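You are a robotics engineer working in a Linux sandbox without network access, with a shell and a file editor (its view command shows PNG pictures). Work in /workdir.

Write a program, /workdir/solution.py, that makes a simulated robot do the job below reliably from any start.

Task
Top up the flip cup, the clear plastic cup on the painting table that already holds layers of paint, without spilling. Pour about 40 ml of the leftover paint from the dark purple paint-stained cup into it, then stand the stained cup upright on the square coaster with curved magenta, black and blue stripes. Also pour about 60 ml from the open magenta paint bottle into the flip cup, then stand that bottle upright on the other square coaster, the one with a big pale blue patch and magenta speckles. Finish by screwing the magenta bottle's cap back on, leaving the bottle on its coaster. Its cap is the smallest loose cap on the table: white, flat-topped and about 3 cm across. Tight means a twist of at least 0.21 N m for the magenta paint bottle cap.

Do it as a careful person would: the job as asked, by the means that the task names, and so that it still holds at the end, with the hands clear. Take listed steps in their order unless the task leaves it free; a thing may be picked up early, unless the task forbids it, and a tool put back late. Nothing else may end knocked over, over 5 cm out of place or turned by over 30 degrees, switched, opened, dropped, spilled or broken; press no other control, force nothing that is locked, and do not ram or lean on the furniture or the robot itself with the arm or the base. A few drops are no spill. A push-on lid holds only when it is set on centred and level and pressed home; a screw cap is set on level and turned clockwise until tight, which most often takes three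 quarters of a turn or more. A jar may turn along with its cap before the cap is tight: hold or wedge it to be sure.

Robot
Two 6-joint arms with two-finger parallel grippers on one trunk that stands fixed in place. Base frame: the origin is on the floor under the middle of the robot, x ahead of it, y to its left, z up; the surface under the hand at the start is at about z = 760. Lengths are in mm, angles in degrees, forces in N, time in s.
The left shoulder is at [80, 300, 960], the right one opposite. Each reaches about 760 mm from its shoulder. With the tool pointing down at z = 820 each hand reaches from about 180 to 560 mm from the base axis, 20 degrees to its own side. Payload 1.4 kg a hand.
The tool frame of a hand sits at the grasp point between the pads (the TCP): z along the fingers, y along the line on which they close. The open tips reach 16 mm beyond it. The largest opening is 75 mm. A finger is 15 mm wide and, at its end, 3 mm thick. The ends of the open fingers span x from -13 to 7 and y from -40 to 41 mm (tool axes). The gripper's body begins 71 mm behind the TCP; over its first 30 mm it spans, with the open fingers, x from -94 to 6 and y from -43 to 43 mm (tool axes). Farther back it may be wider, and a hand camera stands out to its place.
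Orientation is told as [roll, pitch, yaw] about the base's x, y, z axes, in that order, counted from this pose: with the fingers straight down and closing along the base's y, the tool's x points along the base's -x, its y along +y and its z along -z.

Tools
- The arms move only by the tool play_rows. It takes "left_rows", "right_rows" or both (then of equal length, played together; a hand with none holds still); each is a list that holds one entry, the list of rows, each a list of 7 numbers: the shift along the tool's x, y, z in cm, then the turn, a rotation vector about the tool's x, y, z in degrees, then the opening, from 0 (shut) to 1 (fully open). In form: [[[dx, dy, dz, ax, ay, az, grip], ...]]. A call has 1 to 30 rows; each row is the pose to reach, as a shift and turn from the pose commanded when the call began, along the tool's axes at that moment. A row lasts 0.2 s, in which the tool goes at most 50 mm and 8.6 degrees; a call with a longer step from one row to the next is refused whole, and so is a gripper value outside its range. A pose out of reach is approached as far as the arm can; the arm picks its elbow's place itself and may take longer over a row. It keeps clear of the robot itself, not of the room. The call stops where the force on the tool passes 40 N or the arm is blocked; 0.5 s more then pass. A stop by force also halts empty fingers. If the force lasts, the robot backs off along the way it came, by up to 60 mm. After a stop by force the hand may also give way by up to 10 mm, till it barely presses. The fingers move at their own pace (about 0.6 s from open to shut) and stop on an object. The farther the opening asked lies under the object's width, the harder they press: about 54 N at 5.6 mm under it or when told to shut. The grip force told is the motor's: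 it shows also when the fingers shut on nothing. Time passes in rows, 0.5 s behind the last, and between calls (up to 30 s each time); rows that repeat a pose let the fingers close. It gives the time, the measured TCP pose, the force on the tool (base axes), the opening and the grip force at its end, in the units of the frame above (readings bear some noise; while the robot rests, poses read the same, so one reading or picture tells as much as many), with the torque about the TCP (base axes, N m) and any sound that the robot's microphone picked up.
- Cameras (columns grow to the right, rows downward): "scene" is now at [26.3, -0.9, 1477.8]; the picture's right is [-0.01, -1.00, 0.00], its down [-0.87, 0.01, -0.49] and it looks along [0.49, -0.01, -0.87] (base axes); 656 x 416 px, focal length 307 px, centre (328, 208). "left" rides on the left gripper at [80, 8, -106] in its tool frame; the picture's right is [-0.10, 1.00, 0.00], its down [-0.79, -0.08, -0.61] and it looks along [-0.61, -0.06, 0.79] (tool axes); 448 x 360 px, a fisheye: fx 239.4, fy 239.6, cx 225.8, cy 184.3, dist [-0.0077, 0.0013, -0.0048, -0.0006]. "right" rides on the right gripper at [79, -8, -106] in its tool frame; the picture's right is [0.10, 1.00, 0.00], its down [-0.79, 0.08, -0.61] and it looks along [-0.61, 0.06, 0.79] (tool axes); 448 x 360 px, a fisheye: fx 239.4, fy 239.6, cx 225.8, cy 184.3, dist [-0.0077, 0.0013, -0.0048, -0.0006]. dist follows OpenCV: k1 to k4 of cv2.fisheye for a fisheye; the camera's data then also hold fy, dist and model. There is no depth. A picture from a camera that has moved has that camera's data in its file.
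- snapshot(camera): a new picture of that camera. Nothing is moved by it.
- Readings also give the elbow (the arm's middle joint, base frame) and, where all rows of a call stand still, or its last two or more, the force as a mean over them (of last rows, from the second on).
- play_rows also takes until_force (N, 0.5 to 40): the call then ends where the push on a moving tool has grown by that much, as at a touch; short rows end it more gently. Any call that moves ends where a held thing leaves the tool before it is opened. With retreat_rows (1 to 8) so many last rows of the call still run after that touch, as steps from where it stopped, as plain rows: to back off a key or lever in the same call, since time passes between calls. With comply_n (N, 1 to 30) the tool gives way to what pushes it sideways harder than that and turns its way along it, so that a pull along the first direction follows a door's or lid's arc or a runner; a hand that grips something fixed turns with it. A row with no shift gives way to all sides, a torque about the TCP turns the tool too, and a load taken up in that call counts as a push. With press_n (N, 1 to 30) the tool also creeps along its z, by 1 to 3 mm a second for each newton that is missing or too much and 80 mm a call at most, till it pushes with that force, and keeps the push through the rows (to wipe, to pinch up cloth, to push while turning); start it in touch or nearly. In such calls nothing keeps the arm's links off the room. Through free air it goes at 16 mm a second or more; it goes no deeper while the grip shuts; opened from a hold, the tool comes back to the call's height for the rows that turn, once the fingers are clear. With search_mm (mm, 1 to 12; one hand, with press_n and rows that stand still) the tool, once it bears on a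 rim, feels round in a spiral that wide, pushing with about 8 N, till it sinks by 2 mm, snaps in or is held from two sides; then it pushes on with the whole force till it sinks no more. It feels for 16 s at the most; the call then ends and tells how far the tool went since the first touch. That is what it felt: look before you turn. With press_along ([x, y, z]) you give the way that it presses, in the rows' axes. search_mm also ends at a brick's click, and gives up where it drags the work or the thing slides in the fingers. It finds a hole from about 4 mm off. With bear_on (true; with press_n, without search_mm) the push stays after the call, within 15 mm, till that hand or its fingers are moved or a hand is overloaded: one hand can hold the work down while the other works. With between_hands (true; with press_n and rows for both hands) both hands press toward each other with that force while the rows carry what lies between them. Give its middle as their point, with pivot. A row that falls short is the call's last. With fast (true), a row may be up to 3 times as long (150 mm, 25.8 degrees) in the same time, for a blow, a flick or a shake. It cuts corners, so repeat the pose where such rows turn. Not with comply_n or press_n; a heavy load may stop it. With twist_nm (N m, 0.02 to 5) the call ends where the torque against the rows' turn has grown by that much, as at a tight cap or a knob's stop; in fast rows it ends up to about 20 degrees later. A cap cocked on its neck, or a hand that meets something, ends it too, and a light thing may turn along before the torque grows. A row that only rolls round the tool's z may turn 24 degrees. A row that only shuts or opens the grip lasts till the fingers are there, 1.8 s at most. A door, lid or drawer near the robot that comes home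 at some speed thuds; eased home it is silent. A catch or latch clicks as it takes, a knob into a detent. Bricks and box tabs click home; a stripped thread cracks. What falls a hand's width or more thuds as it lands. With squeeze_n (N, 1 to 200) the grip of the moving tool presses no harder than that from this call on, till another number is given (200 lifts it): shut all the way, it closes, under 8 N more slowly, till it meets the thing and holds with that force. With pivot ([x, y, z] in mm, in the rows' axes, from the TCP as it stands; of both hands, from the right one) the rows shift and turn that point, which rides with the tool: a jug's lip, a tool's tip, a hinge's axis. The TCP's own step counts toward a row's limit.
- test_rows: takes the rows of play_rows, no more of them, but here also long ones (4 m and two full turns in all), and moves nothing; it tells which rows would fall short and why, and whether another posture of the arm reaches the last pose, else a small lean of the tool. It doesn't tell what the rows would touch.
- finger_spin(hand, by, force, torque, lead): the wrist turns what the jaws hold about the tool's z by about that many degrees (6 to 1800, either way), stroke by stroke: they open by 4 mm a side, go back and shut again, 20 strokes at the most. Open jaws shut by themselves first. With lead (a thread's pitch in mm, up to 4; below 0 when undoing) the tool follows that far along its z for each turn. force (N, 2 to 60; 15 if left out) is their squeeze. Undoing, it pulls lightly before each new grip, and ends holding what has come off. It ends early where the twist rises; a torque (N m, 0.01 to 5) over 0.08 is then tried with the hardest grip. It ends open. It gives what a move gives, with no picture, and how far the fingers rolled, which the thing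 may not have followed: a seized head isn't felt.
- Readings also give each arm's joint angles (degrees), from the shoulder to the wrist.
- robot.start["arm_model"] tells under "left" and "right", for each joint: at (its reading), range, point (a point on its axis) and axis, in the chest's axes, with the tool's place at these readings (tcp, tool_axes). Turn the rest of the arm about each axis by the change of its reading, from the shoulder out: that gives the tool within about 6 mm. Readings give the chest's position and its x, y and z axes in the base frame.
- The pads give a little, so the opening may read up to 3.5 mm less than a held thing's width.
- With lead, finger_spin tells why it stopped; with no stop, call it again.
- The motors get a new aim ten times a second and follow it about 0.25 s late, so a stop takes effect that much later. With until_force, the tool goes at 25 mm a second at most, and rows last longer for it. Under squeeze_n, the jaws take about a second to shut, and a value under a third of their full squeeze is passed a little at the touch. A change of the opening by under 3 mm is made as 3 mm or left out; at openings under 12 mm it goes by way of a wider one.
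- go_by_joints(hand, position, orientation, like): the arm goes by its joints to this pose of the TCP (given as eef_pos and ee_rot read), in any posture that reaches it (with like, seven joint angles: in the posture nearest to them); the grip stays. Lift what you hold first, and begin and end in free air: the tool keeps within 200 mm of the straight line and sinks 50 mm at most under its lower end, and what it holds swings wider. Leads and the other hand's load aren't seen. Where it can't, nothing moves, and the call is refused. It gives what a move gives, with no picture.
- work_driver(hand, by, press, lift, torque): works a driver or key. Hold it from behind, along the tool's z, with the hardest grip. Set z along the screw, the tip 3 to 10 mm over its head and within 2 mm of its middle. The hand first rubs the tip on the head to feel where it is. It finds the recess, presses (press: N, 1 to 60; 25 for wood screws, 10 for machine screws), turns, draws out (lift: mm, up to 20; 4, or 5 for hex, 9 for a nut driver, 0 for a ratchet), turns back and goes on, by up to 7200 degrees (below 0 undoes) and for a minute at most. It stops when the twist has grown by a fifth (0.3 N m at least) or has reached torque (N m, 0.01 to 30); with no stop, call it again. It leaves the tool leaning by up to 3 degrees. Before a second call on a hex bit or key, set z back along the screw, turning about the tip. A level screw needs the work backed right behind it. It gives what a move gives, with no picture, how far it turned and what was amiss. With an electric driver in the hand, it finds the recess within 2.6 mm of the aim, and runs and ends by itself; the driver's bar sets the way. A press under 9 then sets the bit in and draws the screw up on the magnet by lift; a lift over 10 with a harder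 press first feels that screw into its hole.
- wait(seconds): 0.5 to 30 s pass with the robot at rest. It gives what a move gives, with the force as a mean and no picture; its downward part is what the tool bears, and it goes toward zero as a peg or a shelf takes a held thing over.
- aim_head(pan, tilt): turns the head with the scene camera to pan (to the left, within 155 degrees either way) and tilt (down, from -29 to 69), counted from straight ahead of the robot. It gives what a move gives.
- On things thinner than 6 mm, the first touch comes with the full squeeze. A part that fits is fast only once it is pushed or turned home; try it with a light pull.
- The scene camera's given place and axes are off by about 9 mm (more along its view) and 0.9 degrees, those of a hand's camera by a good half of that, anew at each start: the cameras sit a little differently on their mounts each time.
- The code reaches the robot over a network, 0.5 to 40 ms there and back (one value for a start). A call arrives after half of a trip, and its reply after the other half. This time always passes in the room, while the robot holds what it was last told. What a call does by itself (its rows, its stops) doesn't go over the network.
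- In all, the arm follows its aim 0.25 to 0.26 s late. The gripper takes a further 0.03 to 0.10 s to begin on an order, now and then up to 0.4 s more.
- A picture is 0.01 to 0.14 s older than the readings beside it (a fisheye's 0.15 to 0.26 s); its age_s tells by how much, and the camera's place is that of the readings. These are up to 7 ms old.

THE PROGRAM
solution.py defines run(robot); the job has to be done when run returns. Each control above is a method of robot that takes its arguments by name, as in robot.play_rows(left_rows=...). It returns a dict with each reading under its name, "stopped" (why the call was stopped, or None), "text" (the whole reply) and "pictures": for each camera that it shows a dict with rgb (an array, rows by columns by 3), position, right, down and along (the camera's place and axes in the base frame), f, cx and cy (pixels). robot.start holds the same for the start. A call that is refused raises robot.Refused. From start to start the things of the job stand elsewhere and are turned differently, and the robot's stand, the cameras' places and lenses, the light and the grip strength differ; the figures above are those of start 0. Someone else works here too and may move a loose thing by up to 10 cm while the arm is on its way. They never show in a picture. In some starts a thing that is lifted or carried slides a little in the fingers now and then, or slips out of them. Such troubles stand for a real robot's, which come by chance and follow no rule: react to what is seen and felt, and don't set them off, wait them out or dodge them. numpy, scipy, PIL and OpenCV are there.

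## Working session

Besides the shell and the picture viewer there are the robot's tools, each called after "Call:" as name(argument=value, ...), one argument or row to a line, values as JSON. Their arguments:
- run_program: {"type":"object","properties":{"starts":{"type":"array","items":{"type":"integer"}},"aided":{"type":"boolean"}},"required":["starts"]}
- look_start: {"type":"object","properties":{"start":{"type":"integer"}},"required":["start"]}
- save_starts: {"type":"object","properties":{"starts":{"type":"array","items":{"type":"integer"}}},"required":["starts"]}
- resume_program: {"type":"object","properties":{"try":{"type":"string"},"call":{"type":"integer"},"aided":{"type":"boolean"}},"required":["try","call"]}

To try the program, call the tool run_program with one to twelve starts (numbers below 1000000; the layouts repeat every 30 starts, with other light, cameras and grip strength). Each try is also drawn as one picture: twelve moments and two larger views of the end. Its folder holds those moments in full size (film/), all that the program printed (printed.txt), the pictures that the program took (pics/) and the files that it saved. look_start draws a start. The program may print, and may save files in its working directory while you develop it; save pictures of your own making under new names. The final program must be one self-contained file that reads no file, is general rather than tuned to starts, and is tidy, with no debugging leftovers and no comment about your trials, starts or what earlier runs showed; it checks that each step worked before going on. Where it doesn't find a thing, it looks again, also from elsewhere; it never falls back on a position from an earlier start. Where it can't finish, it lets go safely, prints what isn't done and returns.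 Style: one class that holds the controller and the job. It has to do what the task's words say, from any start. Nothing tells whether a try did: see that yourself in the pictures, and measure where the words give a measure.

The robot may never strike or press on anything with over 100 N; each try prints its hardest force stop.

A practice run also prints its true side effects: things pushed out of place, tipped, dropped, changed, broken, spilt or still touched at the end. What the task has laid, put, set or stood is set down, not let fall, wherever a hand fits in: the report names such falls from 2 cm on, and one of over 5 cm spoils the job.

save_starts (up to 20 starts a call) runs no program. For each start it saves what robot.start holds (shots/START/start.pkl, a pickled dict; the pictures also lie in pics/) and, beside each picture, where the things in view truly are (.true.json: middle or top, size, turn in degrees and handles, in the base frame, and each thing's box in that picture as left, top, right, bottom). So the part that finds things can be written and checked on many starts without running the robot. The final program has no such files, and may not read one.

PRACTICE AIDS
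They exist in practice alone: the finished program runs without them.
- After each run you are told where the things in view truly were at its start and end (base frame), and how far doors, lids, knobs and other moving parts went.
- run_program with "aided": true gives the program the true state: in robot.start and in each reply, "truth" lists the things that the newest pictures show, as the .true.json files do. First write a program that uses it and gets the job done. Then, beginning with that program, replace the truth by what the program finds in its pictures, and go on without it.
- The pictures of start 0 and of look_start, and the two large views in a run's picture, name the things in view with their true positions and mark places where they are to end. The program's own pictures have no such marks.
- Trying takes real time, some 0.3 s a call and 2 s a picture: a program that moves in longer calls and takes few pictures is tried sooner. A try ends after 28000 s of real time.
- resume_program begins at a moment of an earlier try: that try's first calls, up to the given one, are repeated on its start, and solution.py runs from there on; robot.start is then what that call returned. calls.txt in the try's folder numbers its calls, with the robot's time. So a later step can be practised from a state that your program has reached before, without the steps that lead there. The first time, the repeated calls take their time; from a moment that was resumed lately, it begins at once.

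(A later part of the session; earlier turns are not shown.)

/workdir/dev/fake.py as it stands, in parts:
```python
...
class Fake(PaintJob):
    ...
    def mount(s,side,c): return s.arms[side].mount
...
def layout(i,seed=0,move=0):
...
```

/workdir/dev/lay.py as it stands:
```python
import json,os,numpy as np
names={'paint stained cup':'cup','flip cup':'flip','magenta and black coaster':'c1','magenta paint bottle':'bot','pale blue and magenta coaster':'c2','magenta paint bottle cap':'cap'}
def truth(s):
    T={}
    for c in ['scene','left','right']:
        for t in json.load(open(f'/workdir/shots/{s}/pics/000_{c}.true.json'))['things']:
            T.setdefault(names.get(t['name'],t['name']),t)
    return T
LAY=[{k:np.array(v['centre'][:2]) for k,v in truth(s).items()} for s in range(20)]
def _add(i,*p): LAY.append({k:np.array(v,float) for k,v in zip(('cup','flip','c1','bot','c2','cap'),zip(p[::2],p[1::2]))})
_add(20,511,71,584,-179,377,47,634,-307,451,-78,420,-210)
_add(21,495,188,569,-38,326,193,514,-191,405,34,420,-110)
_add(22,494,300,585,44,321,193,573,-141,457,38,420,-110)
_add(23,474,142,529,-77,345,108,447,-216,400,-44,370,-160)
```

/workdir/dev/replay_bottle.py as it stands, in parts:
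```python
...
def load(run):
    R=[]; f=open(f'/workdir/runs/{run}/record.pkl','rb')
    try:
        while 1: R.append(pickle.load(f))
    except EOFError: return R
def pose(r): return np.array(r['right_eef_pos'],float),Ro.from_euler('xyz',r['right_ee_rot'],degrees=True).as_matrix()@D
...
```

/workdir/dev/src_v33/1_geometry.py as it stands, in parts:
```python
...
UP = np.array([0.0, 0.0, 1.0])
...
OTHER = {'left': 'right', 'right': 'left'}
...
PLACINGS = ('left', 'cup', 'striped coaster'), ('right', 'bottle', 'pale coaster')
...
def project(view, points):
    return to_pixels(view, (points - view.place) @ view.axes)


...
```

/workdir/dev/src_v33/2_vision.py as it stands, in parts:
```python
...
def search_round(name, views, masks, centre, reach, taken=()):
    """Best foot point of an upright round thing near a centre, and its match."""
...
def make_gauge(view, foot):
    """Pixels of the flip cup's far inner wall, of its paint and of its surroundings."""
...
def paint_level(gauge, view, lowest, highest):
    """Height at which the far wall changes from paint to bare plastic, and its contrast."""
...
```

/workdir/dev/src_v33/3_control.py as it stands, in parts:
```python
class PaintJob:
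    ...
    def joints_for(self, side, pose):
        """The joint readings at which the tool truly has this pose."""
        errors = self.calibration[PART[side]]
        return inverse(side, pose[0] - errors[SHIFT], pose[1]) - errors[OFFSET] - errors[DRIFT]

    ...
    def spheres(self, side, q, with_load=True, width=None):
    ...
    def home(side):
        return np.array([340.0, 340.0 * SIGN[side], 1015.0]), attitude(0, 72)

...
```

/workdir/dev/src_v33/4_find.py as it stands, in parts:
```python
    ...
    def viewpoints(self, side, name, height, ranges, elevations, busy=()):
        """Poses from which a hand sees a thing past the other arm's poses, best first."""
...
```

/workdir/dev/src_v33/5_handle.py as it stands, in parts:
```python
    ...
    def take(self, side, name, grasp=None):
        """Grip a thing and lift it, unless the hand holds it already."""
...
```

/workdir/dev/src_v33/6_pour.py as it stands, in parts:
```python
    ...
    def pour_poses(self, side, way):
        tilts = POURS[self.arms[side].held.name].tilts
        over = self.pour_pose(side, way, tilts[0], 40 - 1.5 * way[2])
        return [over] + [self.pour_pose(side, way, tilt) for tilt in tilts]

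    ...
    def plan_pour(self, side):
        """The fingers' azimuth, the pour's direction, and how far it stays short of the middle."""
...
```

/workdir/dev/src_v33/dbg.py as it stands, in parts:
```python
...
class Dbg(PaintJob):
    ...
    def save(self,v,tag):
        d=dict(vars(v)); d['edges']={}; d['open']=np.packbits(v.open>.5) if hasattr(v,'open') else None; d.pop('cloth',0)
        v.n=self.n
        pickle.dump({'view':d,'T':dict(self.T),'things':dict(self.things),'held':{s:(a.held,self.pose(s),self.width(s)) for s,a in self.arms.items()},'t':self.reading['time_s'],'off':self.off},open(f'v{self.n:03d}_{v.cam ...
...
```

Call:
run_program(
  starts=[28,29,82,63],
)

```text
start 28: the program ran to its end; ended at 514 s after 482 calls; force stops 0; side effects: none; picture: runs/044_start28/film.png
truly, at the start (base frame, mm): paint stained cup middle [442.0, 160.0, 822.0], turned -173.0 degrees; flip cup middle [508.0, -66.0, 822.0], turned -173.0 degrees; magenta and black coaster middle [294.0, 227.0, 763.0], turned -44.0 degrees; magenta paint bottle middle [451.0, -183.0, 845.0], turned 115.0 degrees; pale blue and magenta coaster middle [377.0, -60.0, 763.0], turned 134.0 degrees; magenta paint bottle cap middle [370.0, -160.0, 768.0], turned -90.0 degrees; toothpick middle [627.0, 205.0, 761.0], turned -66.0 degrees; purple coated stir stick middle [650.0, -400.0, 761.0], turned -4.0 degrees; clean stir stick middle [646.0, -430.0, 761.0], turned -1.0 degrees; plastic riser middle [668.0, 426.0, 791.0], turned -90.0 degrees; clean stir stick middle [642.0, -460.0, 761.0], turned 2.0 degrees; orange stained stir stick middle [618.0, 6.0, 761.0], turned -85.0 degrees; plastic riser middle [689.0, -6.0, 791.0], turned -90.0 degrees
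truly, at the end (base frame, mm): paint stained cup middle [294.0, 222.0, 829.0], turned -178.0 degrees; flip cup middle [508.0, -66.0, 822.0], turned -173.0 degrees; magenta and black coaster middle [294.0, 227.0, 763.0], turned -44.0 degrees; magenta paint bottle middle [379.0, -59.0, 852.0], turned 41.0 degrees; pale blue and magenta coaster middle [377.0, -60.0, 763.0], turned 135.0 degrees; magenta paint bottle cap middle [379.0, -59.0, 932.0], turned 36.0 degrees; purple coated stir stick middle [650.0, -400.0, 761.0], turned -4.0 degrees; plastic riser middle [668.0, 426.0, 791.0], turned -90.0 degrees; clean stir stick middle [646.0, -430.0, 761.0], turned -1.0 degrees; clean stir stick middle [642.0, -460.0, 761.0], turned 2.0 degrees
Poured about 40 ml from the cup.
Poured about 57 ml from the bottle.
The cap is tight after 259 degrees, at about 0.32 N m.
The job is done.

start 29: the program ran to its end; ended at 578 s after 558 calls; force stops 0; side effects: none; picture: runs/044_start29/film.png
truly, at the start (base frame, mm): paint stained cup middle [535.0, 296.0, 822.0], turned -95.0 degrees; flip cup middle [614.0, -129.0, 822.0], turned 177.0 degrees; magenta and black coaster middle [445.0, 162.0, 763.0], turned -71.0 degrees; magenta paint bottle middle [584.0, -260.0, 845.0], turned 106.0 degrees; pale blue and magenta coaster middle [469.0, -1.0, 763.0], turned -53.0 degrees; magenta paint bottle cap middle [470.0, -160.0, 768.0], turned -90.0 degrees; purple coated stir stick middle [750.0, -400.0, 761.0], turned -4.0 degrees; clean stir stick middle [746.0, -430.0, 761.0], turned -1.0 degrees; clean stir stick middle [742.0, -460.0, 761.0], turned 2.0 degrees; plastic riser middle [768.0, 426.0, 791.0], turned -90.0 degrees
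truly, at the end (base frame, mm): paint stained cup middle [448.0, 158.0, 829.0], turned -112.0 degrees; flip cup middle [614.0, -129.0, 822.0], turned 177.0 degrees; magenta and black coaster middle [445.0, 162.0, 763.0], turned -71.0 degrees; magenta paint bottle middle [472.0, -1.0, 852.0], turned 105.0 degrees; pale blue and magenta coaster middle [469.0, -1.0, 763.0], turned -53.0 degrees; magenta paint bottle cap middle [472.0, -1.0, 932.0], turned 51.0 degrees
truly, parts that move: kitchen scale tare button slides from 0 (shut) to 2 (open) mm: -0 at the start, -0 to -0 on the way, -0 at the end
Poured about 40 ml from the cup.
Trouble in pouring from the bottle: only 0 ml have come from the bottle
Poured about 60 ml from the bottle.
The cap is tight after 262 degrees, at about 0.32 N m.
The job is done.

start 82: the program ran to its end; ended at 611 s after 528 calls; force stops 0; side effects: none; picture: runs/044_start82/film.png
truly, at the start (base frame, mm): paint stained cup middle [494.0, 300.0, 822.0], turned -66.0 degrees; flip cup middle [585.0, 44.0, 822.0], turned 109.0 degrees; magenta and black coaster middle [321.0, 193.0, 763.0], turned -178.0 degrees; magenta paint bottle middle [573.0, -141.0, 845.0], turned -82.0 degrees; pale blue and magenta coaster middle [457.0, 38.0, 763.0], turned 23.0 degrees; magenta paint bottle cap middle [420.0, -110.0, 768.0], turned -90.0 degrees; purple coated stir stick middle [700.0, -350.0, 761.0], turned -4.0 degrees; clean stir stick middle [696.0, -380.0, 761.0], turned -1.0 degrees; clean stir stick middle [692.0, -410.0, 761.0], turned 2.0 degrees; plastic riser middle [718.0, 476.0, 791.0], turned -90.0 degrees
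truly, at the end (base frame, mm): paint stained cup middle [324.0, 192.0, 829.0], turned -75.0 degrees; flip cup middle [585.0, 44.0, 822.0], turned 109.0 degrees; magenta and black coaster middle [321.0, 193.0, 763.0], turned -178.0 degrees; magenta paint bottle middle [460.0, 39.0, 852.0], turned -84.0 degrees; pale blue and magenta coaster middle [458.0, 38.0, 763.0], turned 23.0 degrees; magenta paint bottle cap middle [460.0, 39.0, 932.0], turned 60.0 degrees; clean stir stick middle [696.0, -380.0, 761.0], turned -1.0 degrees; clean stir stick middle [692.0, -410.0, 761.0], turned 2.0 degrees; purple coated stir stick middle [700.0, -350.0, 761.0], turned -4.0 degrees
Poured about 42 ml from the cup.
Poured about 53 ml from the bottle.
The cap is tight after 262 degrees, at about 0.32 N m.
The job is done.

start 63: the program ran to its end; ended at 518 s after 467 calls; force stops 0; side effects: none; picture: runs/044_start63/film.png
truly, at the start (base frame, mm): paint stained cup middle [469.0, 228.0, 822.0], turned -179.0 degrees; flip cup middle [538.0, -46.0, 822.0], turned 44.0 degrees; magenta and black coaster middle [318.0, 225.0, 763.0], turned 106.0 degrees; magenta paint bottle middle [441.0, -169.0, 845.0], turned 167.0 degrees; pale blue and magenta coaster middle [357.0, -48.0, 763.0], turned 175.0 degrees; magenta paint bottle cap middle [370.0, -160.0, 768.0], turned -90.0 degrees; toothpick middle [627.0, 205.0, 761.0], turned -66.0 degrees; purple coated stir stick middle [650.0, -400.0, 761.0], turned -4.0 degrees; clean stir stick middle [646.0, -430.0, 761.0], turned -1.0 degrees; plastic riser middle [668.0, 426.0, 791.0], turned -90.0 degrees; clean stir stick middle [642.0, -460.0, 761.0], turned 2.0 degrees; orange stained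 stir stick middle [618.0, 6.0, 761.0], turned -85.0 degrees; plastic riser middle [689.0, -6.0, 791.0], turned -90.0 degrees
truly, at the end (base frame, mm): paint stained cup middle [321.0, 223.0, 829.0], turned 179.0 degrees; flip cup middle [538.0, -46.0, 822.0], turned 44.0 degrees; magenta and black coaster middle [318.0, 225.0, 763.0], turned 106.0 degrees; magenta paint bottle middle [357.0, -44.0, 852.0], turned -180.0 degrees; pale blue and magenta coaster middle [357.0, -48.0, 763.0], turned 175.0 degrees; magenta paint bottle cap middle [357.0, -44.0, 932.0], turned 85.0 degrees; purple coated stir stick middle [650.0, -400.0, 761.0], turned -4.0 degrees; plastic riser middle [668.0, 426.0, 791.0], turned -90.0 degrees; clean stir stick middle [646.0, -430.0, 761.0], turned -1.0 degrees; clean stir stick middle [642.0, -460.0, 761.0], turned 2.0 degrees
Poured about 39 ml from the cup.
Poured about 57 ml from the bottle.
The cap is tight after 260 degrees, at about 0.32 N m.
The job is done.
```

```bash
cd /workdir; cd runs/044_start29; python3 - <<'E'
import glob,json,os
F=sorted(glob.glob('pics/*.json'))
print(json.load(open(F[5])).keys())
print(' '.join(os.path.basename(f)[:-5].replace('_left','L').replace('_right','R').replace('_scene','S') for f in F))
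E
sed -n 170,400p calls.txt | awk '{printf "%s:%s:%s ", $1,$2,substr($4,1,4)}'
```

```text
dict_keys(['position', 'right', 'down', 'along', 'f', 'cx', 'cy', 'fy', 'dist', 'model', 'age_s'])
000L 000R 000S 010S 012L 017L 021L 026L 031R 036R 040R 045R 051S 055L 059L 068L 072L 076L 080S 081L 086R 090L 092R 094L 095R 097L 098R 100L 101R 104L 105R 107L 108R 110L 111R 113L 114R 116L 117R 119L 120R 122L 123R 126L 127R 129L 130R 132L 133R 135L 136R 138L 139R 141L 142R 144L 145R 147L 148R 151L 152R 155R 161S 162L 166R 171L 173R 175S 177L 187R 189S 196S 200R 203R 210R 215R 220S 221R 225L 228R 231L 234R 235L 237R 238L 240R 241L 243R 244L 246R 247L 249R 250L 252R 253L 255R 256L 258R 259L 262R 263L 265R 266L 268R 269L 271R 272L 274R 275L 277R 278L 280R 281L 284L 290S 291R 295L 298R 300L 302R 303L 305R 306L 308R 309L 311R 312L 315R 316L 318R 319L 321R 322L 324R 325L 327R 328L 330R 331L 333R 334L 336R 337L 339R 340L 342R 343L 345R 346L 348R 349L 351R 352L 354R 355L 357R 358L 361R 362L 364R 365L 367R 368L 370R 371L 373R 374L 376R 377L 379R 380L 382R 383L 386L 392S 393R 397L 401R 403L 405S 407S 409R 421L 423S 429S 433R 442R 445R 453S 457L 460L 467L 483R 489R 507R 513R 593S 595S
170:190.3:test 171:194.2:play 172:194.5:test 173:200.4:play 174:201.5:wait 175:201.5:snap 176:202.6:test 177:204.6:play 178:205.6:wait 179:205.6:snap 180:208.0:play 181:209.1:wait 182:209.1:snap 183:209.7:test 184:209.8:test 185:213.8:play 186:214.6:play 187:215.6:wait 188:215.6:snap 189:218.8:play 190:219.5:play 191:220.3:play 192:222.8:play 193:222.8:snap 194:225.2:play 195:226.4:play 196:227.4:wait 197:227.4:snap 198:227.8:snap 199:228.4:test 200:232.1:play 201:233.2:wait 202:233.2:snap 203:233.8:test 204:238.8:play 205:238.8:snap 206:239.9:wait 207:240.0:snap 208:242.6:play 209:243.3:play 210:243.3:snap 211:243.5:snap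 212:244.5:play 213:244.5:snap 214:244.6:snap 215:245.6:play 216:245.6:snap 217:245.7:snap 218:246.5:play 219:246.5:snap 220:246.7:snap 221:247.6:play 222:247.6:snap 223:247.8:snap 224:248.7:play 225:248.7:snap 226:248.9:snap 227:249.9:play 228:249.9:snap 229:250.0:snap 230:251.0:play 231:251.0:snap 232:251.2:snap 233:252.1:play 234:252.2:snap 235:252.3:snap 236:253.3:play 237:253.3:snap 238:253.4:snap 239:254.4:play 240:254.4:snap 241:254.5:snap 242:255.5:play 243:255.5:snap 244:255.6:snap 245:256.6:play 246:256.6:snap 247:256.7:snap 248:257.7:play 249:257.7:snap 250:257.8:snap 251:258.9:wait 252:258.9:snap 253:259.0:snap 254:260.1:wait 255:260.1:snap 256:260.2:snap 257:262.3:play 258:265.9:wait 259:265.9:snap 260:267.6:play 261:267.7:test 262:271.4:play 263:272.5:wait 264:272.5:snap 265:272.9:snap 266:273.4:test 267:277.2:play 268:278.2:wait 269:278.2:snap 270:278.9:test 271:279.6:play 272:279.6:snap 273:280.8:wait 274:280.8:snap 275:283.1:play 276:283.1:snap 277:283.2:snap 278:284.2:play 279:284.2:snap 280:284.3:snap 281:285.2:play 282:285.2:snap 283:285.4:snap 284:286.3:play 285:286.3:snap 286:286.4:snap 287:287.4:play 288:287.4:snap 289:287.5:snap 290:288.5:play 291:288.5:snap 292:288.6:snap 293:289.6:play 294:289.6:snap 295:289.7:snap 296:290.7:play 297:290.7:snap 298:290.8:snap 299:291.8:play 300:291.8:snap 301:291.9:snap 302:292.8:play 303:292.9:snap 304:293.0:snap 305:293.9:play 306:293.9:snap 307:294.1:snap 308:295.1:play 309:295.1:snap 310:295.2:snap 311:295.9:play 312:295.9:snap 313:296.1:snap 314:297.0:play 315:297.1:snap 316:297.2:snap 317:298.1:play 318:298.2:snap 319:298.3:snap 320:299.4:play 321:299.4:snap 322:299.5:snap 323:300.5:play 324:300.5:snap 325:300.6:snap 326:301.4:play 327:301.4:snap 328:301.5:snap 329:302.5:play 330:302.5:snap 331:302.6:snap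 332:303.6:play 333:303.6:snap 334:303.8:snap 335:304.8:wait 336:304.9:snap 337:305.0:snap 338:306.0:wait 339:306.0:snap 340:306.2:snap 341:307.2:wait 342:307.2:snap 343:307.4:snap 344:308.5:wait 345:308.5:snap 346:308.6:snap 347:309.7:wait 348:309.7:snap 349:309.8:snap 350:310.9:wait 351:310.9:snap 352:311.1:snap 353:311.8:play 354:311.9:snap 355:312.0:snap 356:314.6:play 357:318.1:wait 358:318.1:snap 359:319.9:play 360:319.9:test 361:323.7:play 362:324.7:wait 363:324.7:snap 364:325.3:snap 365:326.1:test 366:330.0:play 367:331.1:wait 368:331.1:snap 369:331.9:test 370:338.4:play 371:339.1:play 372:339.1:snap 373:340.2:wait 374:340.3:snap 375:341.7:wait 376:341.7:snap 377:343.2:wait 378:343.2:snap 379:344.2:play 380:344.2:snap 381:345.2:play 382:346.2:play 383:347.1:play 384:348.1:play 385:349.1:play 386:350.0:play 387:350.9:play 388:351.9:play 389:353.2:play 390:355.5:play 391:356.6:wait 392:356.6:snap 393:357.9:wait 394:357.9:snap 395:358.4:test 396:362.3:play 397:362.4:test 398:366.9:play 399:367.9:wait 400:367.9:snap 
```

View /workdir/runs/044_start29/film.png

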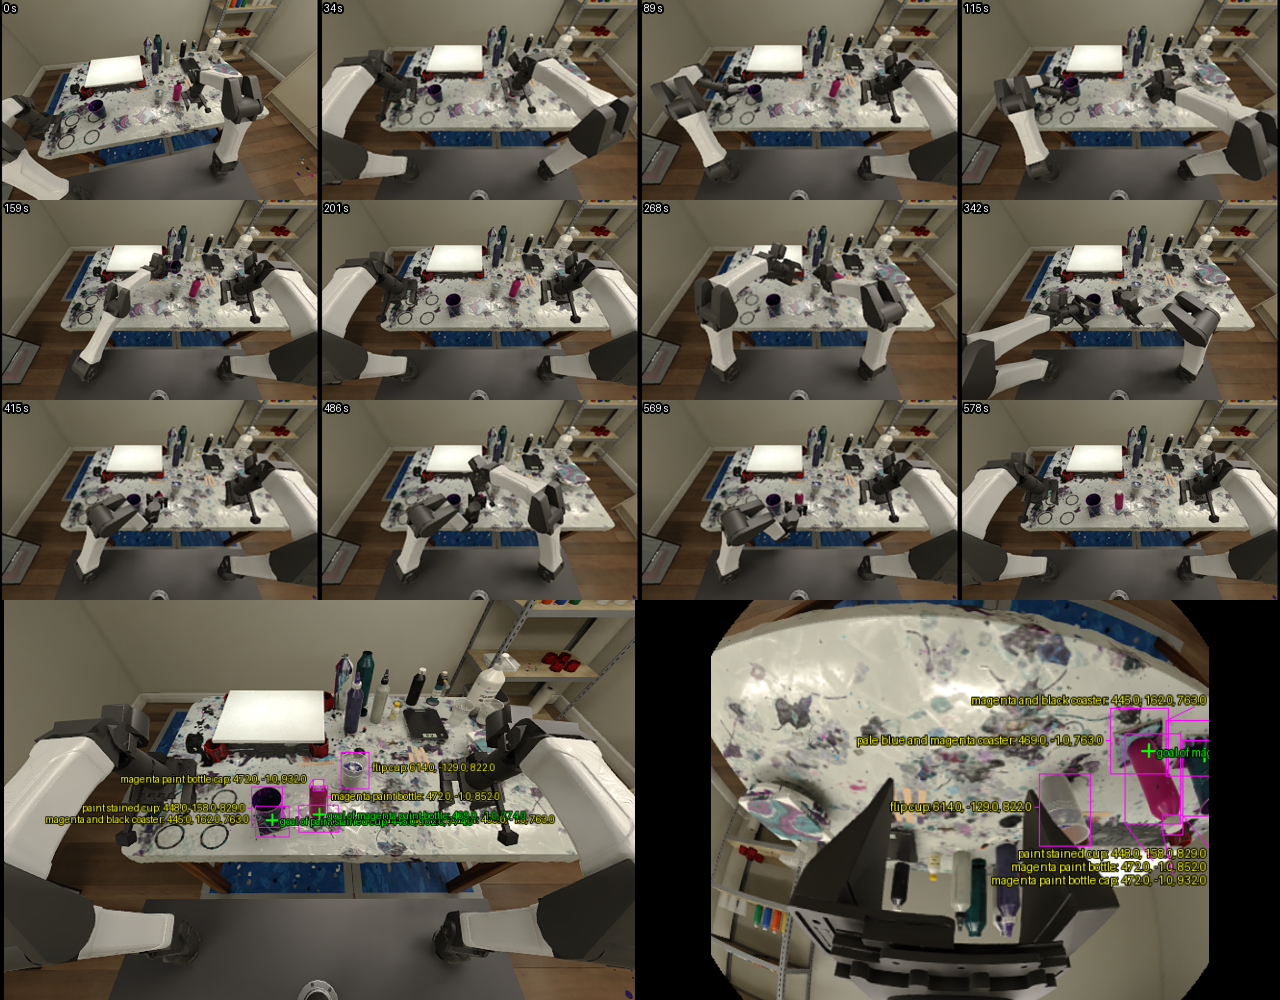

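```bash
cd /workdir; cat > dev/t86.py <<'E'
import sys,json,cv2,numpy as np
from PIL import Image
sys.path.insert(0,'/workdir')
run=sys.argv[1]; flip=np.array(eval(sys.argv[2]),float); names=sys.argv[3].split(',')
ims=[]
for n in names:
    side={'L':'left','R':'right'}[n[-1]]; b=f'/workdir/runs/{run}/pics/{int(n[:-1]):03d}_{side}'
    d=json.load(open(b+'.json')); rgb=np.array(Image.open(b+'.png').convert('RGB'))
    p=np.array([d['right'],d['down'],d['along']])@(flip-d['position']); th=np.arctan2(np.hypot(*p[:2]),p[2])
    c=np.array([d['cx'],d['cy']])+d['f']*th*p[:2]/np.hypot(*p[:2])
    S,H=2,150; M=np.float32([[S,0,H*S/2-S*c[0]],[0,S,H*S/2-S*c[1]]])
    im=cv2.warpAffine(rgb,M,(H*S,H*S),flags=cv2.INTER_CUBIC); cv2.putText(im,n,(2,14),0,.5,(255,255,0)); ims.append(im)
while len(ims)%4: ims.append(ims[0]*0)
Image.fromarray(np.vstack([np.hstack(ims[k:k+4]) for k in range(0,len(ims),4)])).save('/workdir/view/a.png')
E
python3 dev/t86.py 044_start29 "(614,-129,860)" 231L,266L,269L,272L,275L,278L,281L,284L,300L,352L,358L,362L,368L,374L,383L,386L
```

```text
(no output)
```

View /workdir/view/a.png

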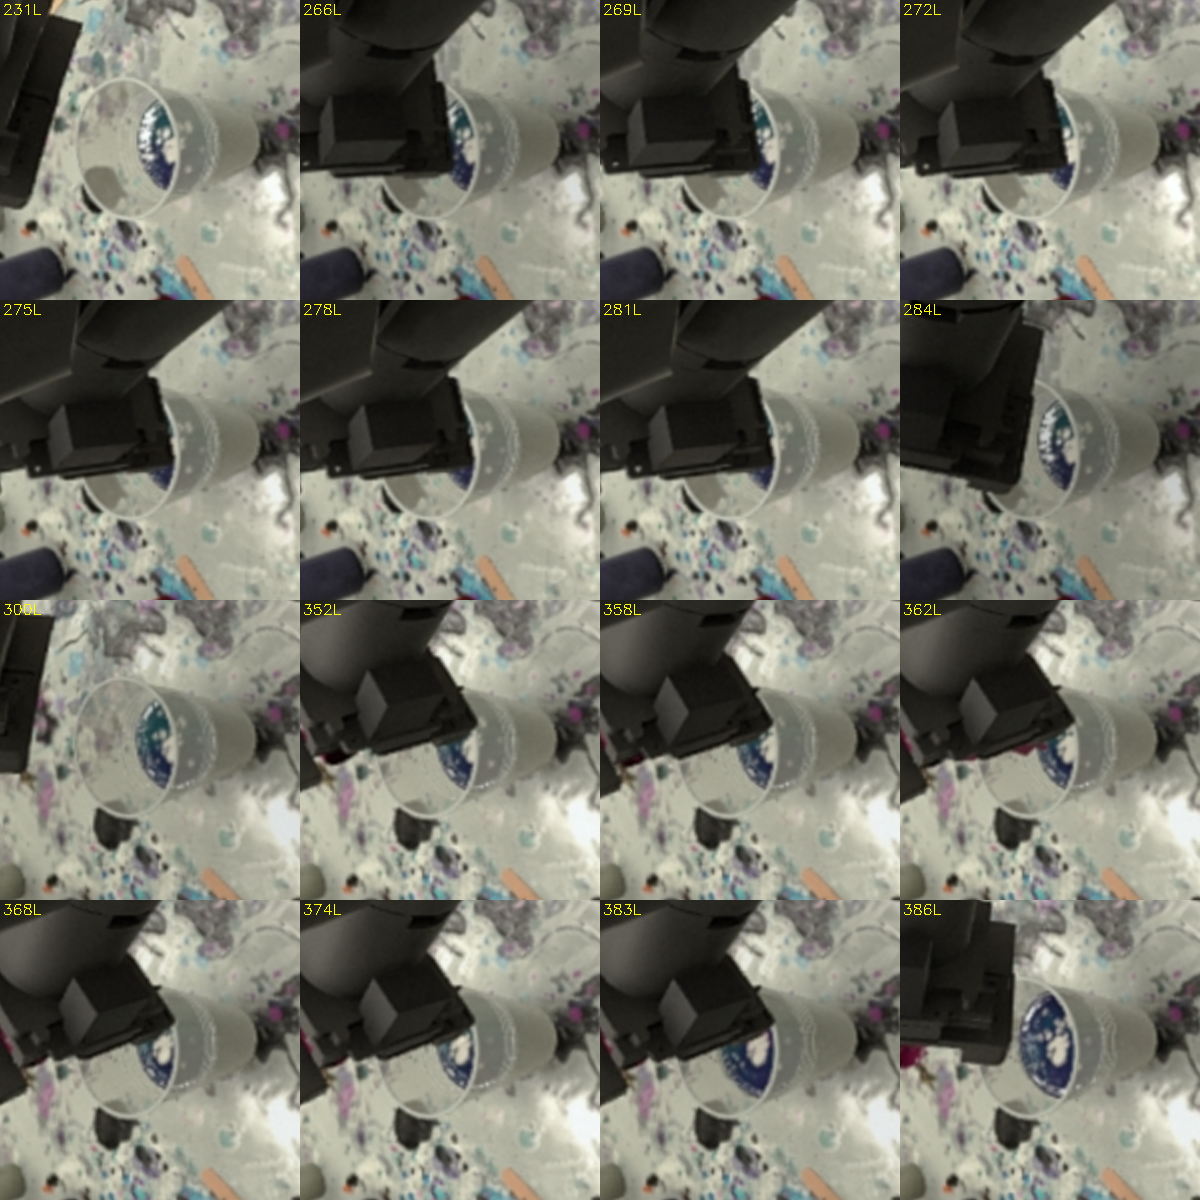

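```bash
cd /workdir/dev; cat fake.py; tail -12 lay.py; grep -n "def hand_spheres" -A24 ../src/1_geometry.py; nproc
```

```text
from sv import *
from lay import LAY
import traceback
KEY={'cup':'cup','flip cup':'flip','striped coaster':'c1','bottle':'bot','pale coaster':'c2','cap':'cap'}
class Fake(PaintJob):
    def __init__(s,things,cal):
        s.reading={'time_s':0,'left_gripper_width':75,'right_gripper_width':75}; s.calibration=cal; s.things=things; s.level=58; s.poured={'cup':0,'bottle':0}; s.notes=[]; s.gap=(99,''); s.nrows=0; s.failures=0
        s.arms={k:SimpleNamespace(aim=s.home(k),lag=np.zeros(6),grip=1.,held=None,mount=(np.array([80,8*SIGN[k],-106.]),None)) for k in SIGN}
        s.q={k:s.joints_for(k,s.home(k)) for k in SIGN}; s.stage=''
    def mount(s,side,c): return s.arms[side].mount
    def joints(s,k): return s.q[k]
    def read_pose(s,k): return forward(k,s.q[k])
    def call(s,*a,**k): return {}
    def send(s,side,poses,**o):
        if 'search_mm' in o: p,a=s.pose(side); s.q[side]=s.joints_for(side,(p-14*UP,a))
    def follow(s,side,path,pace=1,**o):
        m=joint_margin(path)
        if m<0.3: s.notes.append(f'{s.stage}:limit{m:.0f}')
        s.q[side]=np.array(path[-1]); s.nrows+=len(path)
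        if s.arms[side].grip>0: s.reading[side+'_gripper_width']=75*s.arms[side].grip
    def relax(s,side): pass
    def bears(s,side): return False
    def set_grip(s,side,o,**k):
        s.arms[side].grip=o; p=s.pose(side)[0]
        if o: s.reading[side+'_gripper_width']=75*o
        else:
            n=s.arms[side].held.name if s.arms[side].held else min(('cup','bottle','cap'),key=lambda n:np.linalg.norm((s.things.get(n,p+999)-p)[:2])); s.reading[side+'_gripper_width']={'cup':64,'bottle':56,'cap':31}[n]
    def look(s,c): return SimpleNamespace(place=np.array([0,0,999.]))
    def find(s,n,v): sys._getframe(1).f_code.co_name=='approach' and s.notes.append('w'); return True
    def glance(s): pass
    def allowed(s,side,path): return True
    def check_hold(s,*a): pass
    def has_slid(s,side): return False
    def mark_hold(s,side): pass
    def find_mouth(s,m): return m
    def search(s,n,*a): a[-1] in(12,120) or s.notes.append(f'{s.stage}:noview {n}'); return s.things[n],1
    def route(s,side,goal):
        p=super().route(side,goal)
        if p is not None:
            g=s.clearance(side,p).min()
            if g<s.gap[0]: s.gap=(round(g),s.stage+' '+side)
        return p
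    def set_down(s,side,foot,az):
        s.glide(side,s.tool_pose(side,foot,turn([0,0,az]))); n=s.arms[side].held.name; s.notes.append(f'down {az}'); s.things[n]=foot; s.arms[side].held=None; s.release(side)
    def reach_for(s,side,n,g,az): s.notes.append(f'{n} p{g.pitch} {az}/{s.grasp_merit(side,n,g,az):.1f}'); return super().reach_for(side,n,g,az)
    def pour(s,side,name):
        s.take(side,name); way,_=s.approach_flip_cup(side); P=s.pour_poses(side,way); w=OTHER[side]; p,a=s.pose(w); c=p+a@s.arms[w].mount[0]-s.things['flip cup']-70*UP
        s.notes.append(f'way{way}/{s.merit(side,P,ignore=["flip cup"]):.1f} cam{np.linalg.norm(c):.0f},{np.degrees(np.arctan2(c[1],c[0])):.0f}')
        s.go_home()
    def screw(s,foot,a,b):
        s.notes.append(f'stroke {a},{b}/{s.plan_strokes(s.pose("left"))[0]:.1f}'); s.swivel(foot,b); s.swivel(foot,a-8); return 270
def layout(i,seed=0,move=0):
    r=np.random.default_rng(seed*100+i); T={k:np.r_[LAY[i][v],760.] for k,v in KEY.items()}
    cal=np.zeros(48)
    if seed:
        for k in SIGN: cal[PART[k]][:15]=r.normal(size=15)*ARM_SPREAD[:15]*np.r_[[.8]*12,.5,.5,.5]
    if move:
        rad={'cup':47,'flip cup':47,'striped coaster':65,'pale coaster':65,'bottle':30,'cap':16}
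        for _ in range(999):
            n=r.choice(list(T)); f=T[n]+heading(r.uniform(0,360))*r.uniform(50,100)
            if 290<f[0]<max(T[n][0],610) and all(np.linalg.norm(f-T[k])>rad[n]+rad[k]+15 for k in T if k!=n): T[n]=f; break
    return T,cal
def trial(a):
    j=Fake(*layout(*a)); t=time.process_time()
    try:
        for j.stage,f in (('p1',lambda:j.pour('left','cup')),('s1',lambda:j.stand_on('left','cup','striped coaster')),('p2',lambda:j.pour('right','bottle')),('s2',lambda:j.stand_on('right','bottle','pale coaster')),('cap',j.close_bottle),('end',j.inspect)): f()
    except RuntimeError as e: j.notes.append(f'FAIL {j.stage} {e} L{[f.name+str(f.lineno) for f in traceback.extract_tb(e.__traceback__)][2:-1]}')
    return f'{a} gap{j.gap} '+' | '.join(j.notes)+f' {time.process_time()-t:.0f}s'
if __name__=='__main__':
    import multiprocessing as mp
    for r in mp.Pool(2).imap(trial,eval(sys.argv[1])): print(r,flush=True)
def truth(s):
    T={}
    for c in ['scene','left','right']:
        for t in json.load(open(f'/workdir/shots/{s}/pics/000_{c}.true.json'))['things']:
            T.setdefault(names.get(t['name'],t['name']),t)
    return T
LAY=[{k:np.array(v['centre'][:2]) for k,v in truth(s).items()} for s in range(20)]
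def _add(i,*p): LAY.append({k:np.array(v,float) for k,v in zip(('cup','flip','c1','bot','c2','cap'),zip(p[::2],p[1::2]))})
_add(20,511,71,584,-179,377,47,634,-307,451,-78,420,-210)
_add(21,495,188,569,-38,326,193,514,-191,405,34,420,-110)
_add(22,494,300,585,44,321,193,573,-141,457,38,420,-110)
_add(23,474,142,529,-77,345,108,447,-216,400,-44,370,-160)
287:def hand_spheres(side, place, axes, width):
288-    """Spheres (centre, radius) that cover a hand and its camera."""
289-    half = width / 2
290-    hand = [(x, sign * (half + y), z, radius) for sign in (-1, 1) for x, y, z, radius in (
291-        (-3, 1, 7, 8), (-6, 3, -14, 11), (-28, 2, -18, 8), (-6, 9, -40, 13), (-42, 8, -42, 13),
292-        (-76, 5, -56, 11), (0, 19, -58, 8), (-44, 18, -58, 8), (-87, 18, -58, 8))]
293-    hand += [(x, y, -86, 17) for x in (-78, -44, -10) for y in (-28, 0, 28)]
294-    hand += [(-44, 0, z, 35) for z in (-122, -152, -180)]
295-    hand += [(16, 0, -128, 9), (48, 0, -120, 9), (82, 4 * SIGN[side], -112, 23)]
296-    hand = np.array(hand, float)
297-    return np.c_[place + hand[:, :3] @ axes.T, hand[:, 3]]
298-
299-
300-def arm_spheres(joints):
301-    """Spheres that cover an arm's links and its wrist motor."""
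302-    links = [np.c_[np.linspace(joints[k], joints[k + 1], count), np.full(count, radius)]
303-             for k, count, radius in ((0, 4, 48), (1, 7, 42), (2, 3, 38))]
304-    link = (joints[3] - joints[2]) / WRIST_LINK
305-    yaw_axis = np.cross(link, np.cross(UP, heading(azimuth_of(joints[3] - joints[0]))))
306-    motor = [[*(joints[3] - back * link + out * yaw_axis), 35]
307-             for back, out in ((0, 45), (0, 71), (16, 70), (38, 26))]
308-    return np.vstack([motor] + links)
309-
310-
311-def skin(shape):
2
```

```bash
cd /workdir/dev; cat >> lay.py <<'E'
_add(24,540,278,610,-32,407,112,722,-153,454,-65,470,-160)
_add(25,507,205,556,14,328,187,504,-150,357,1,420,-160)
_add(26,515,49,572,-96,357,178,490,-280,389,-107,420,-210)
_add(27,365,214,550,33,320,96,442,-143,380,-30,370,-160)
_add(28,442,160,508,-66,294,227,451,-183,377,-60,370,-160)
_add(29,535,296,614,-129,445,162,584,-260,469,-1,470,-160)
E
cat > t87.py <<'E'
from fake import *
def sight(j,side,way,pose):
    w=OTHER[side]; cam=pose[0]+pose[1]@j.arms[w].mount[0]; f=j.things['flip cup']
    S=np.vstack([j.spheres(side,j.joints_for(side,p),with_load=False) for p in j.pour_poses(side,way)[2:]])
    L=np.linspace(f+70*UP,cam,60)[8:]
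    return round(float((np.linalg.norm(L[:,None]-S[:,:3],axis=-1)-S[:,3]).min()))
def one(a):
    j=Fake(*layout(*a)); out=[]
    for side,name,co in PLACINGS:
        j.take(side,name); way=j.plan_pour(side); P=j.pour_poses(side,way)
        V=j.viewpoints(OTHER[side],'flip cup',70,(270,310,360),(50,58),P+[j.pose(side)])
        out.append((way,[sight(j,side,way,p) for p in V[:4]]))
        if name=='cup': j.things['cup']=j.things[co]+7*UP; j.arms[side].held=None; j.arms[side].grip=1.; j.reading['left_gripper_width']=75; j.q[side]=j.joints_for(side,j.home(side))
    return a,j.things['flip cup'][:2],out
if __name__=='__main__':
    import multiprocessing as mp
    for r in mp.Pool(2).imap(one,[(i,1) for i in range(30)]): print(*r,flush=True)
E
time OMP_NUM_THREADS=1 timeout 280 python3 t87.py
```

```text
(0, 1) [590. -34.] [((-70, -145, 0), [28, 54, 2]), ((10, 85, 0), [34, 7])]
(1, 1) [594.  -3.] [((-65, -140, 0), [23, 50, 1]), ((10, 85, 0), [34, 7])]
(2, 1) [529. -70.] [((-80, -125, 0), [26, 28, 12]), ((15, 90, 0), [45, 25, 2])]
(3, 1) [538. -46.] [((-80, -155, 0), [37, 63, 9, 4]), ((15, 90, 0), [51, 11, -32])]
(4, 1) [634.  45.] [((-65, -140, 0), [23, 42, 1]), ((15, 90, 0), [39, 2])]
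(5, 1) [520. -47.] [((-80, -125, 0), [37, 15, 12]), ((15, 90, 0), [45, 25, 2])]
(6, 1) [585. -68.] [((-80, -155, 0), [37, 62, 9, 4]), ((10, 85, 0), [47, 7])]
(7, 1) [ 587. -106.] [((-75, -150, 0), [32, 50, 6]), ((10, 85, 0), [7, 47])]
(8, 1) [561. -50.] [((-70, -145, 0), [28, 54, 2, 11]), ((15, 90, 0), [51, 11, -17])]
(9, 1) [612. -30.] [((-70, -145, 0), [28, 54, 2]), ((10, 85, 0), [34, 7])]
(10, 1) [524. -35.] [((-80, -125, 0), [37, 15, 12]), ((15, 90, 0), [45, 25, 2])]
(11, 1) [573. -11.] [((-60, -135, 0), [46, 18, 0]), ((15, 90, 0), [39, 11, -32])]
(12, 1) [615.   7.] [((-60, -135, 0), [46, 18, 7]), ((10, 85, 0), [34, 7])]
(13, 1) [ 486. -107.] [((-75, -150, 0), [49, 32, 6, 7]), ((15, 90, 0), [51, 25, 2])]
(14, 1) [522. -23.] [((-80, -125, 0), [37, 15, 12]), ((15, 90, 0), [45, 25, 2])]
(15, 1) [482.  65.] [((-70, -145, 0), [42, 57, 14, 1]), ((15, 90, 0), [45, 25, 2])]
(16, 1) [546. 118.] [((-60, -105, 0), [19, 33, 10]), ((20, 95, 0), [38, 16, -10])]
(17, 1) [589. -14.] [((-75, -150, 0), [32, 50, 5]), ((10, 85, 0), [34, 7])]
(18, 1) [456.  33.] [((-70, -145, 0), [42, 57, 14, 11]), ((15, 90, 0), [45, 25, 2])]
(19, 1) [538. -13.] [((-70, -145, 0), [28, 46, 2]), ((15, 90, 0), [45, 11, -31])]
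(20, 1) [ 584. -179.] [((-70, -145, 0), [42, 14, 1]), ((10, 85, 0), [7])]
(21, 1) [569. -38.] [((-70, -145, 0), [28, 46, 2]), ((15, 90, 0), [11, 39, -17])]
(22, 1) [585.  44.] [((-65, -140, 0), [23, 1]), ((10, 85, 0), [34, 7])]
(23, 1) [529. -77.] [((-75, -150, 0), [32, 50, 6, 7]), ((15, 90, 0), [45, 25, 2])]
(24, 1) [610. -32.] [((-70, -145, 0), [54, 19, 2]), ((10, 85, 0), [34, 7])]
(25, 1) [556.  14.] [((-70, -145, 0), [28, 54, 2]), ((15, 90, 0), [39, 11, -31])]
(26, 1) [572. -96.] [((-75, -150, 0), [32, 50, 6, 7]), ((15, 90, 0), [11, 51, -17])]
(27, 1) [550.  33.] [((-65, -155, 0), [34, 59, -2]), ((15, 90, 0), [34, 11, -30])]
(28, 1) [508. -66.] [((-85, -130, 0), [31, 16, 23]), ((15, 90, 0), [51, 25, 2])]
(29, 1) [ 614. -129.] [((-65, -140, 0), [37, 9, 4]), ((10, 85, 0), [7])]
real	0m37.106s
user	1m9.806s
sys	0m2.508s
```

```bash
cd /workdir/dev; grep -n "def search_round" -A26 ../src/2_vision.py | head -40; cat > t88.py <<'E'
from sv import *
from PIL import Image
import re
FL={'042_start24':(610,-32),'042_start25':(556,14),'042_start26':(572,-96),'042_start27':(550,33),'044_start28':(508,-66),'044_start29':(614,-129),'044_start82':(585,44),'044_start63':(538,-46)}
def view(b):
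    p=json.load(open(b+'.json')); l,_,r=np.linalg.svd(np.c_[p['right'],p['down'],p['along']])
    rgb=np.array(Image.open(b+'.png').convert('RGB'))
    return SimpleNamespace(camera=b.split('_')[-1],rgb=rgb,place=np.array(p['position'],float),axes=l@r,focal=np.array([p['f'],p['fy']]),centre=np.array([p['cx'],p['cy']])-.5,level=58,edges={},lens=np.r_[p['dist'][::-1],1],open=np.ones(rgb.shape[:2],np.float32))
ims=[]
for run,fl in FL.items():
    B=[f[:-5] for f in sorted(glob.glob(f'../runs/{run}/pics/*.json')) if 'scene' not in f]
    out=[]
    for side in('right','left'):
        S=[b for b in B if b.endswith(side)]; P=np.array([json.load(open(b+'.json'))['position'] for b in S])
        groups=np.split(np.arange(len(S)),np.nonzero(np.linalg.norm(np.diff(P,axis=0),axis=1)>2.5)[0]+1)
        for g in groups:
            d=np.linalg.norm(P[g[0]]-np.r_[fl,830])
            if len(g)<12 or not 250<d<400 or np.ptp(P[g],axis=0).max()>4: continue
            v0,v1=view(S[g[0]]),view(S[g[-1]]); v0.level=58 if side=='right' else 68
            foot,m=search_round('flip cup',[v0],[v0.open],np.r_[fl,760.],60,[])
            ga=make_gauge(v0,foot); l1,c=paint_level(ga,v1,ga.base-4,100); ga.swell=0
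            out.append(f'{side} {S[g[0]][-9:]}..{S[g[-1]][-9:]} m{m:.2f} {ga.base:.1f}->{l1:.1f} rise {l1-ga.base:.1f}')
            for v in(v0,v1):
                c=project(v,foot+90*UP); M=np.float32([[2,0,75-2*c[0]],[0,2,75-2*c[1]]]); im=cv2.warpAffine(v.rgb,M,(150,150),flags=cv2.INTER_CUBIC); cv2.putText(im,run[9:]+side[0],(2,12),0,.4,(255,0,0)); ims.append(im)
    print(run,*out,sep='\n   ')
while len(ims)%8: ims.append(ims[0]*0)
Image.fromarray(np.vstack([np.hstack(ims[k:k+8]) for k in range(0,len(ims),8)])).save('/workdir/view/a.png')
E
time OMP_NUM_THREADS=1 python3 t88.py
```

```text
168:def search_round(name, views, masks, centre, reach, taken=()):
169-    """Best foot point of an upright round thing near a centre, and its match."""
170-    feet = grid_around(centre, reach, 3 if name == 'cap' else 5).reshape(-1, 3)
171-    for foot, radius in taken:
172-        free = np.linalg.norm((feet - foot)[:, :2], axis=1) > radius
173-        feet = feet[free] if free.any() else feet
174-    match = np.concatenate([joint_likeness(name, views, masks, part, upright(len(part)), 1.6)
175-                            for part in np.array_split(feet, len(feet) // 3000 + 1)])
176-    results = []
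177-    for _ in range(3):
178-        foot = feet[match.argmax()]
179-        match[np.linalg.norm(feet - foot, axis=1) < 20] = -1
180-        for step, sigma in ((1.5, 1.0), (0.7, 0.7), (0.25, 0.7)):
181-            near = grid_around(foot, 3 * step, step).reshape(-1, 3)
182-            closer = joint_likeness(name, views, masks, near, upright(len(near)), sigma)
183-            foot = near[closer.argmax()]
184-        results.append((foot, joint_likeness(name, views, masks, foot[None], upright(1), 1.0)[0]))
185-    return max(results, key=lambda result: result[1])
186-
187-
188-def search_coaster(name, views, masks, centre, reach):
189-    """Best middle of a coaster near a centre by its pattern of magenta, and its match."""
190-    step, half = 3, 24
191-    spots = grid_around(centre, np.add(reach, step * half), step)
192-    total, weight = 0, 1e-3
193-    for view, mask in zip(views, masks):
194-        redness = blur(view.rgb[..., 0].astype(np.float32) - view.rgb[..., 1], 1)Traceback (most recent call last):
  File "/workdir/dev/t88.py", line 14, in <module>
    S=[b for b in B if b.endswith(side)]; P=np.array([json.load(open(b+'.json'))['position'] for b in S])
                                                      ^^^^
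NameError: name 'json' is not defined. Did you forget to import 'json'?

real	0m0.777s
user	0m0.684s
sys	0m0.080s
```

View /workdir/view/a.png

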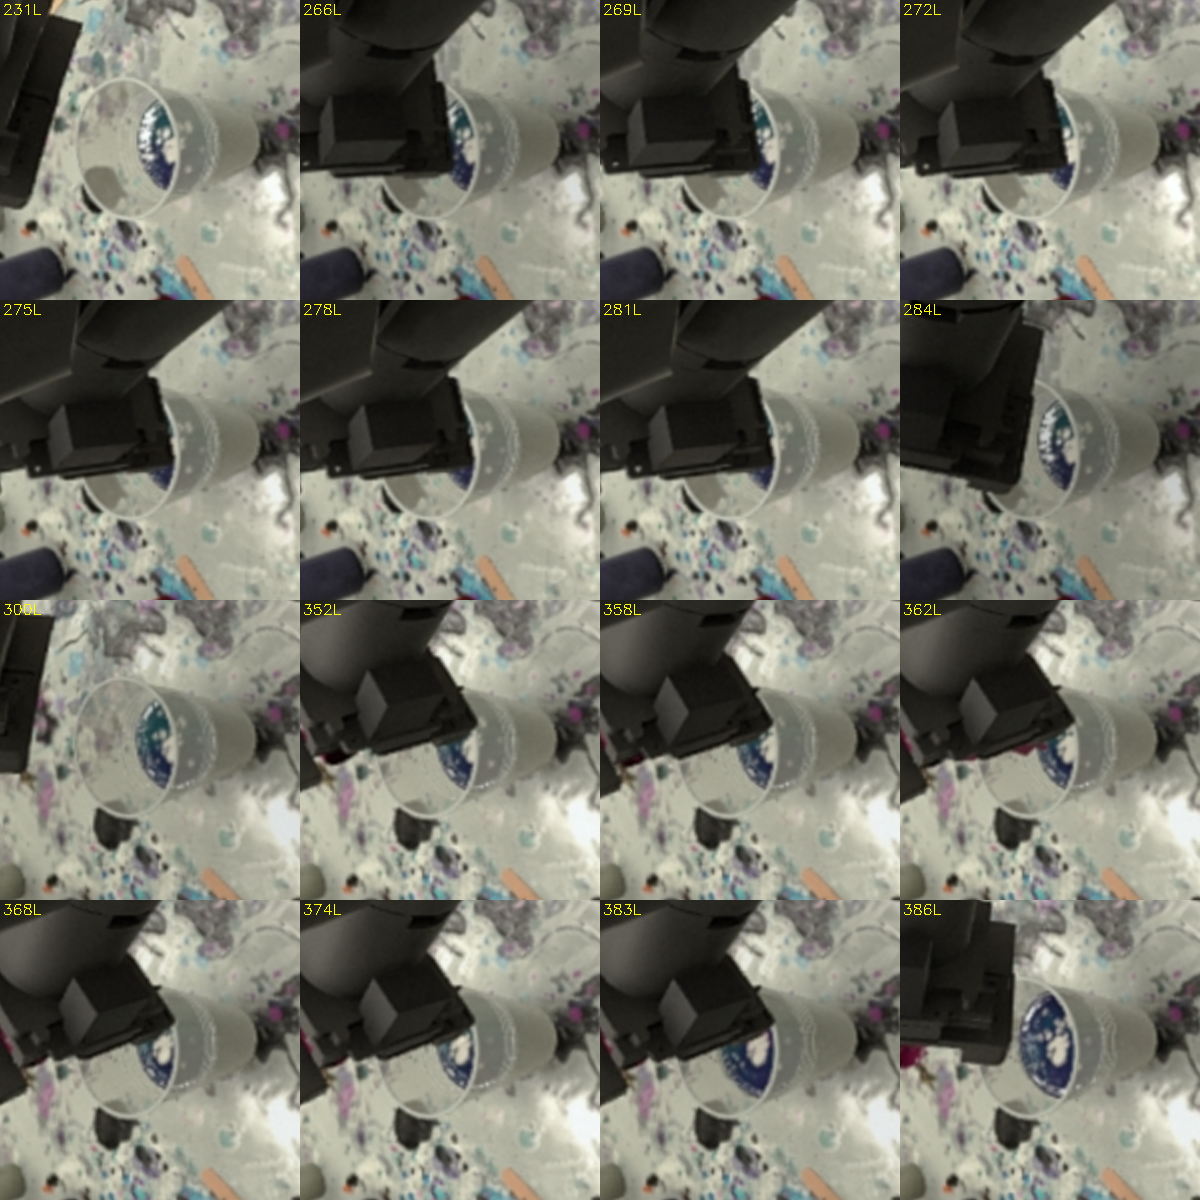

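```bash
cd /workdir/dev; sed -i 's/^import re/import re,json,glob/' t88.py; time OMP_NUM_THREADS=1 python3 t88.py
```

```text
042_start24
   right 082_right..158_right m0.28 63.0->72.1 rise 9.1
   left /231_left../331_left m0.27 66.7->80.5 rise 13.8
042_start25
   right 087_right..166_right m0.25 52.4->60.3 rise 7.9
   left /237_left../345_left m0.47 62.4->80.7 rise 18.3
042_start26
   right 087_right..160_right m0.44 57.3->66.6 rise 9.3
   left /232_left../321_left m0.33 74.8->90.3 rise 15.5
042_start27
   right 091_right..170_right m0.55 57.0->66.5 rise 9.5
   left /243_left../355_left m0.38 66.7->80.1 rise 13.4
044_start28
   right 094_right..179_right m0.28 56.4->65.9 rise 9.5
   left /251_left../349_left m0.30 72.0->86.2 rise 14.2
044_start29
   right 086_right..155_right m0.24 59.8->69.3 rise 9.5
   left /225_left../284_left m0.47 64.8->63.1 rise -1.8
   left /295_left../386_left m0.39 64.8->85.1 rise 20.2
044_start82
   right 091_right..165_right m0.30 52.3->53.4 rise 1.1
   left /236_left../338_left m0.45 62.2->80.7 rise 18.5
044_start63
   right 092_right..162_right m0.44 57.4->68.0 rise 10.6
   left /236_left../334_left m0.32 71.5->83.7 rise 12.2
real	0m6.253s
user	0m5.920s
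sys	0m0.196s
```

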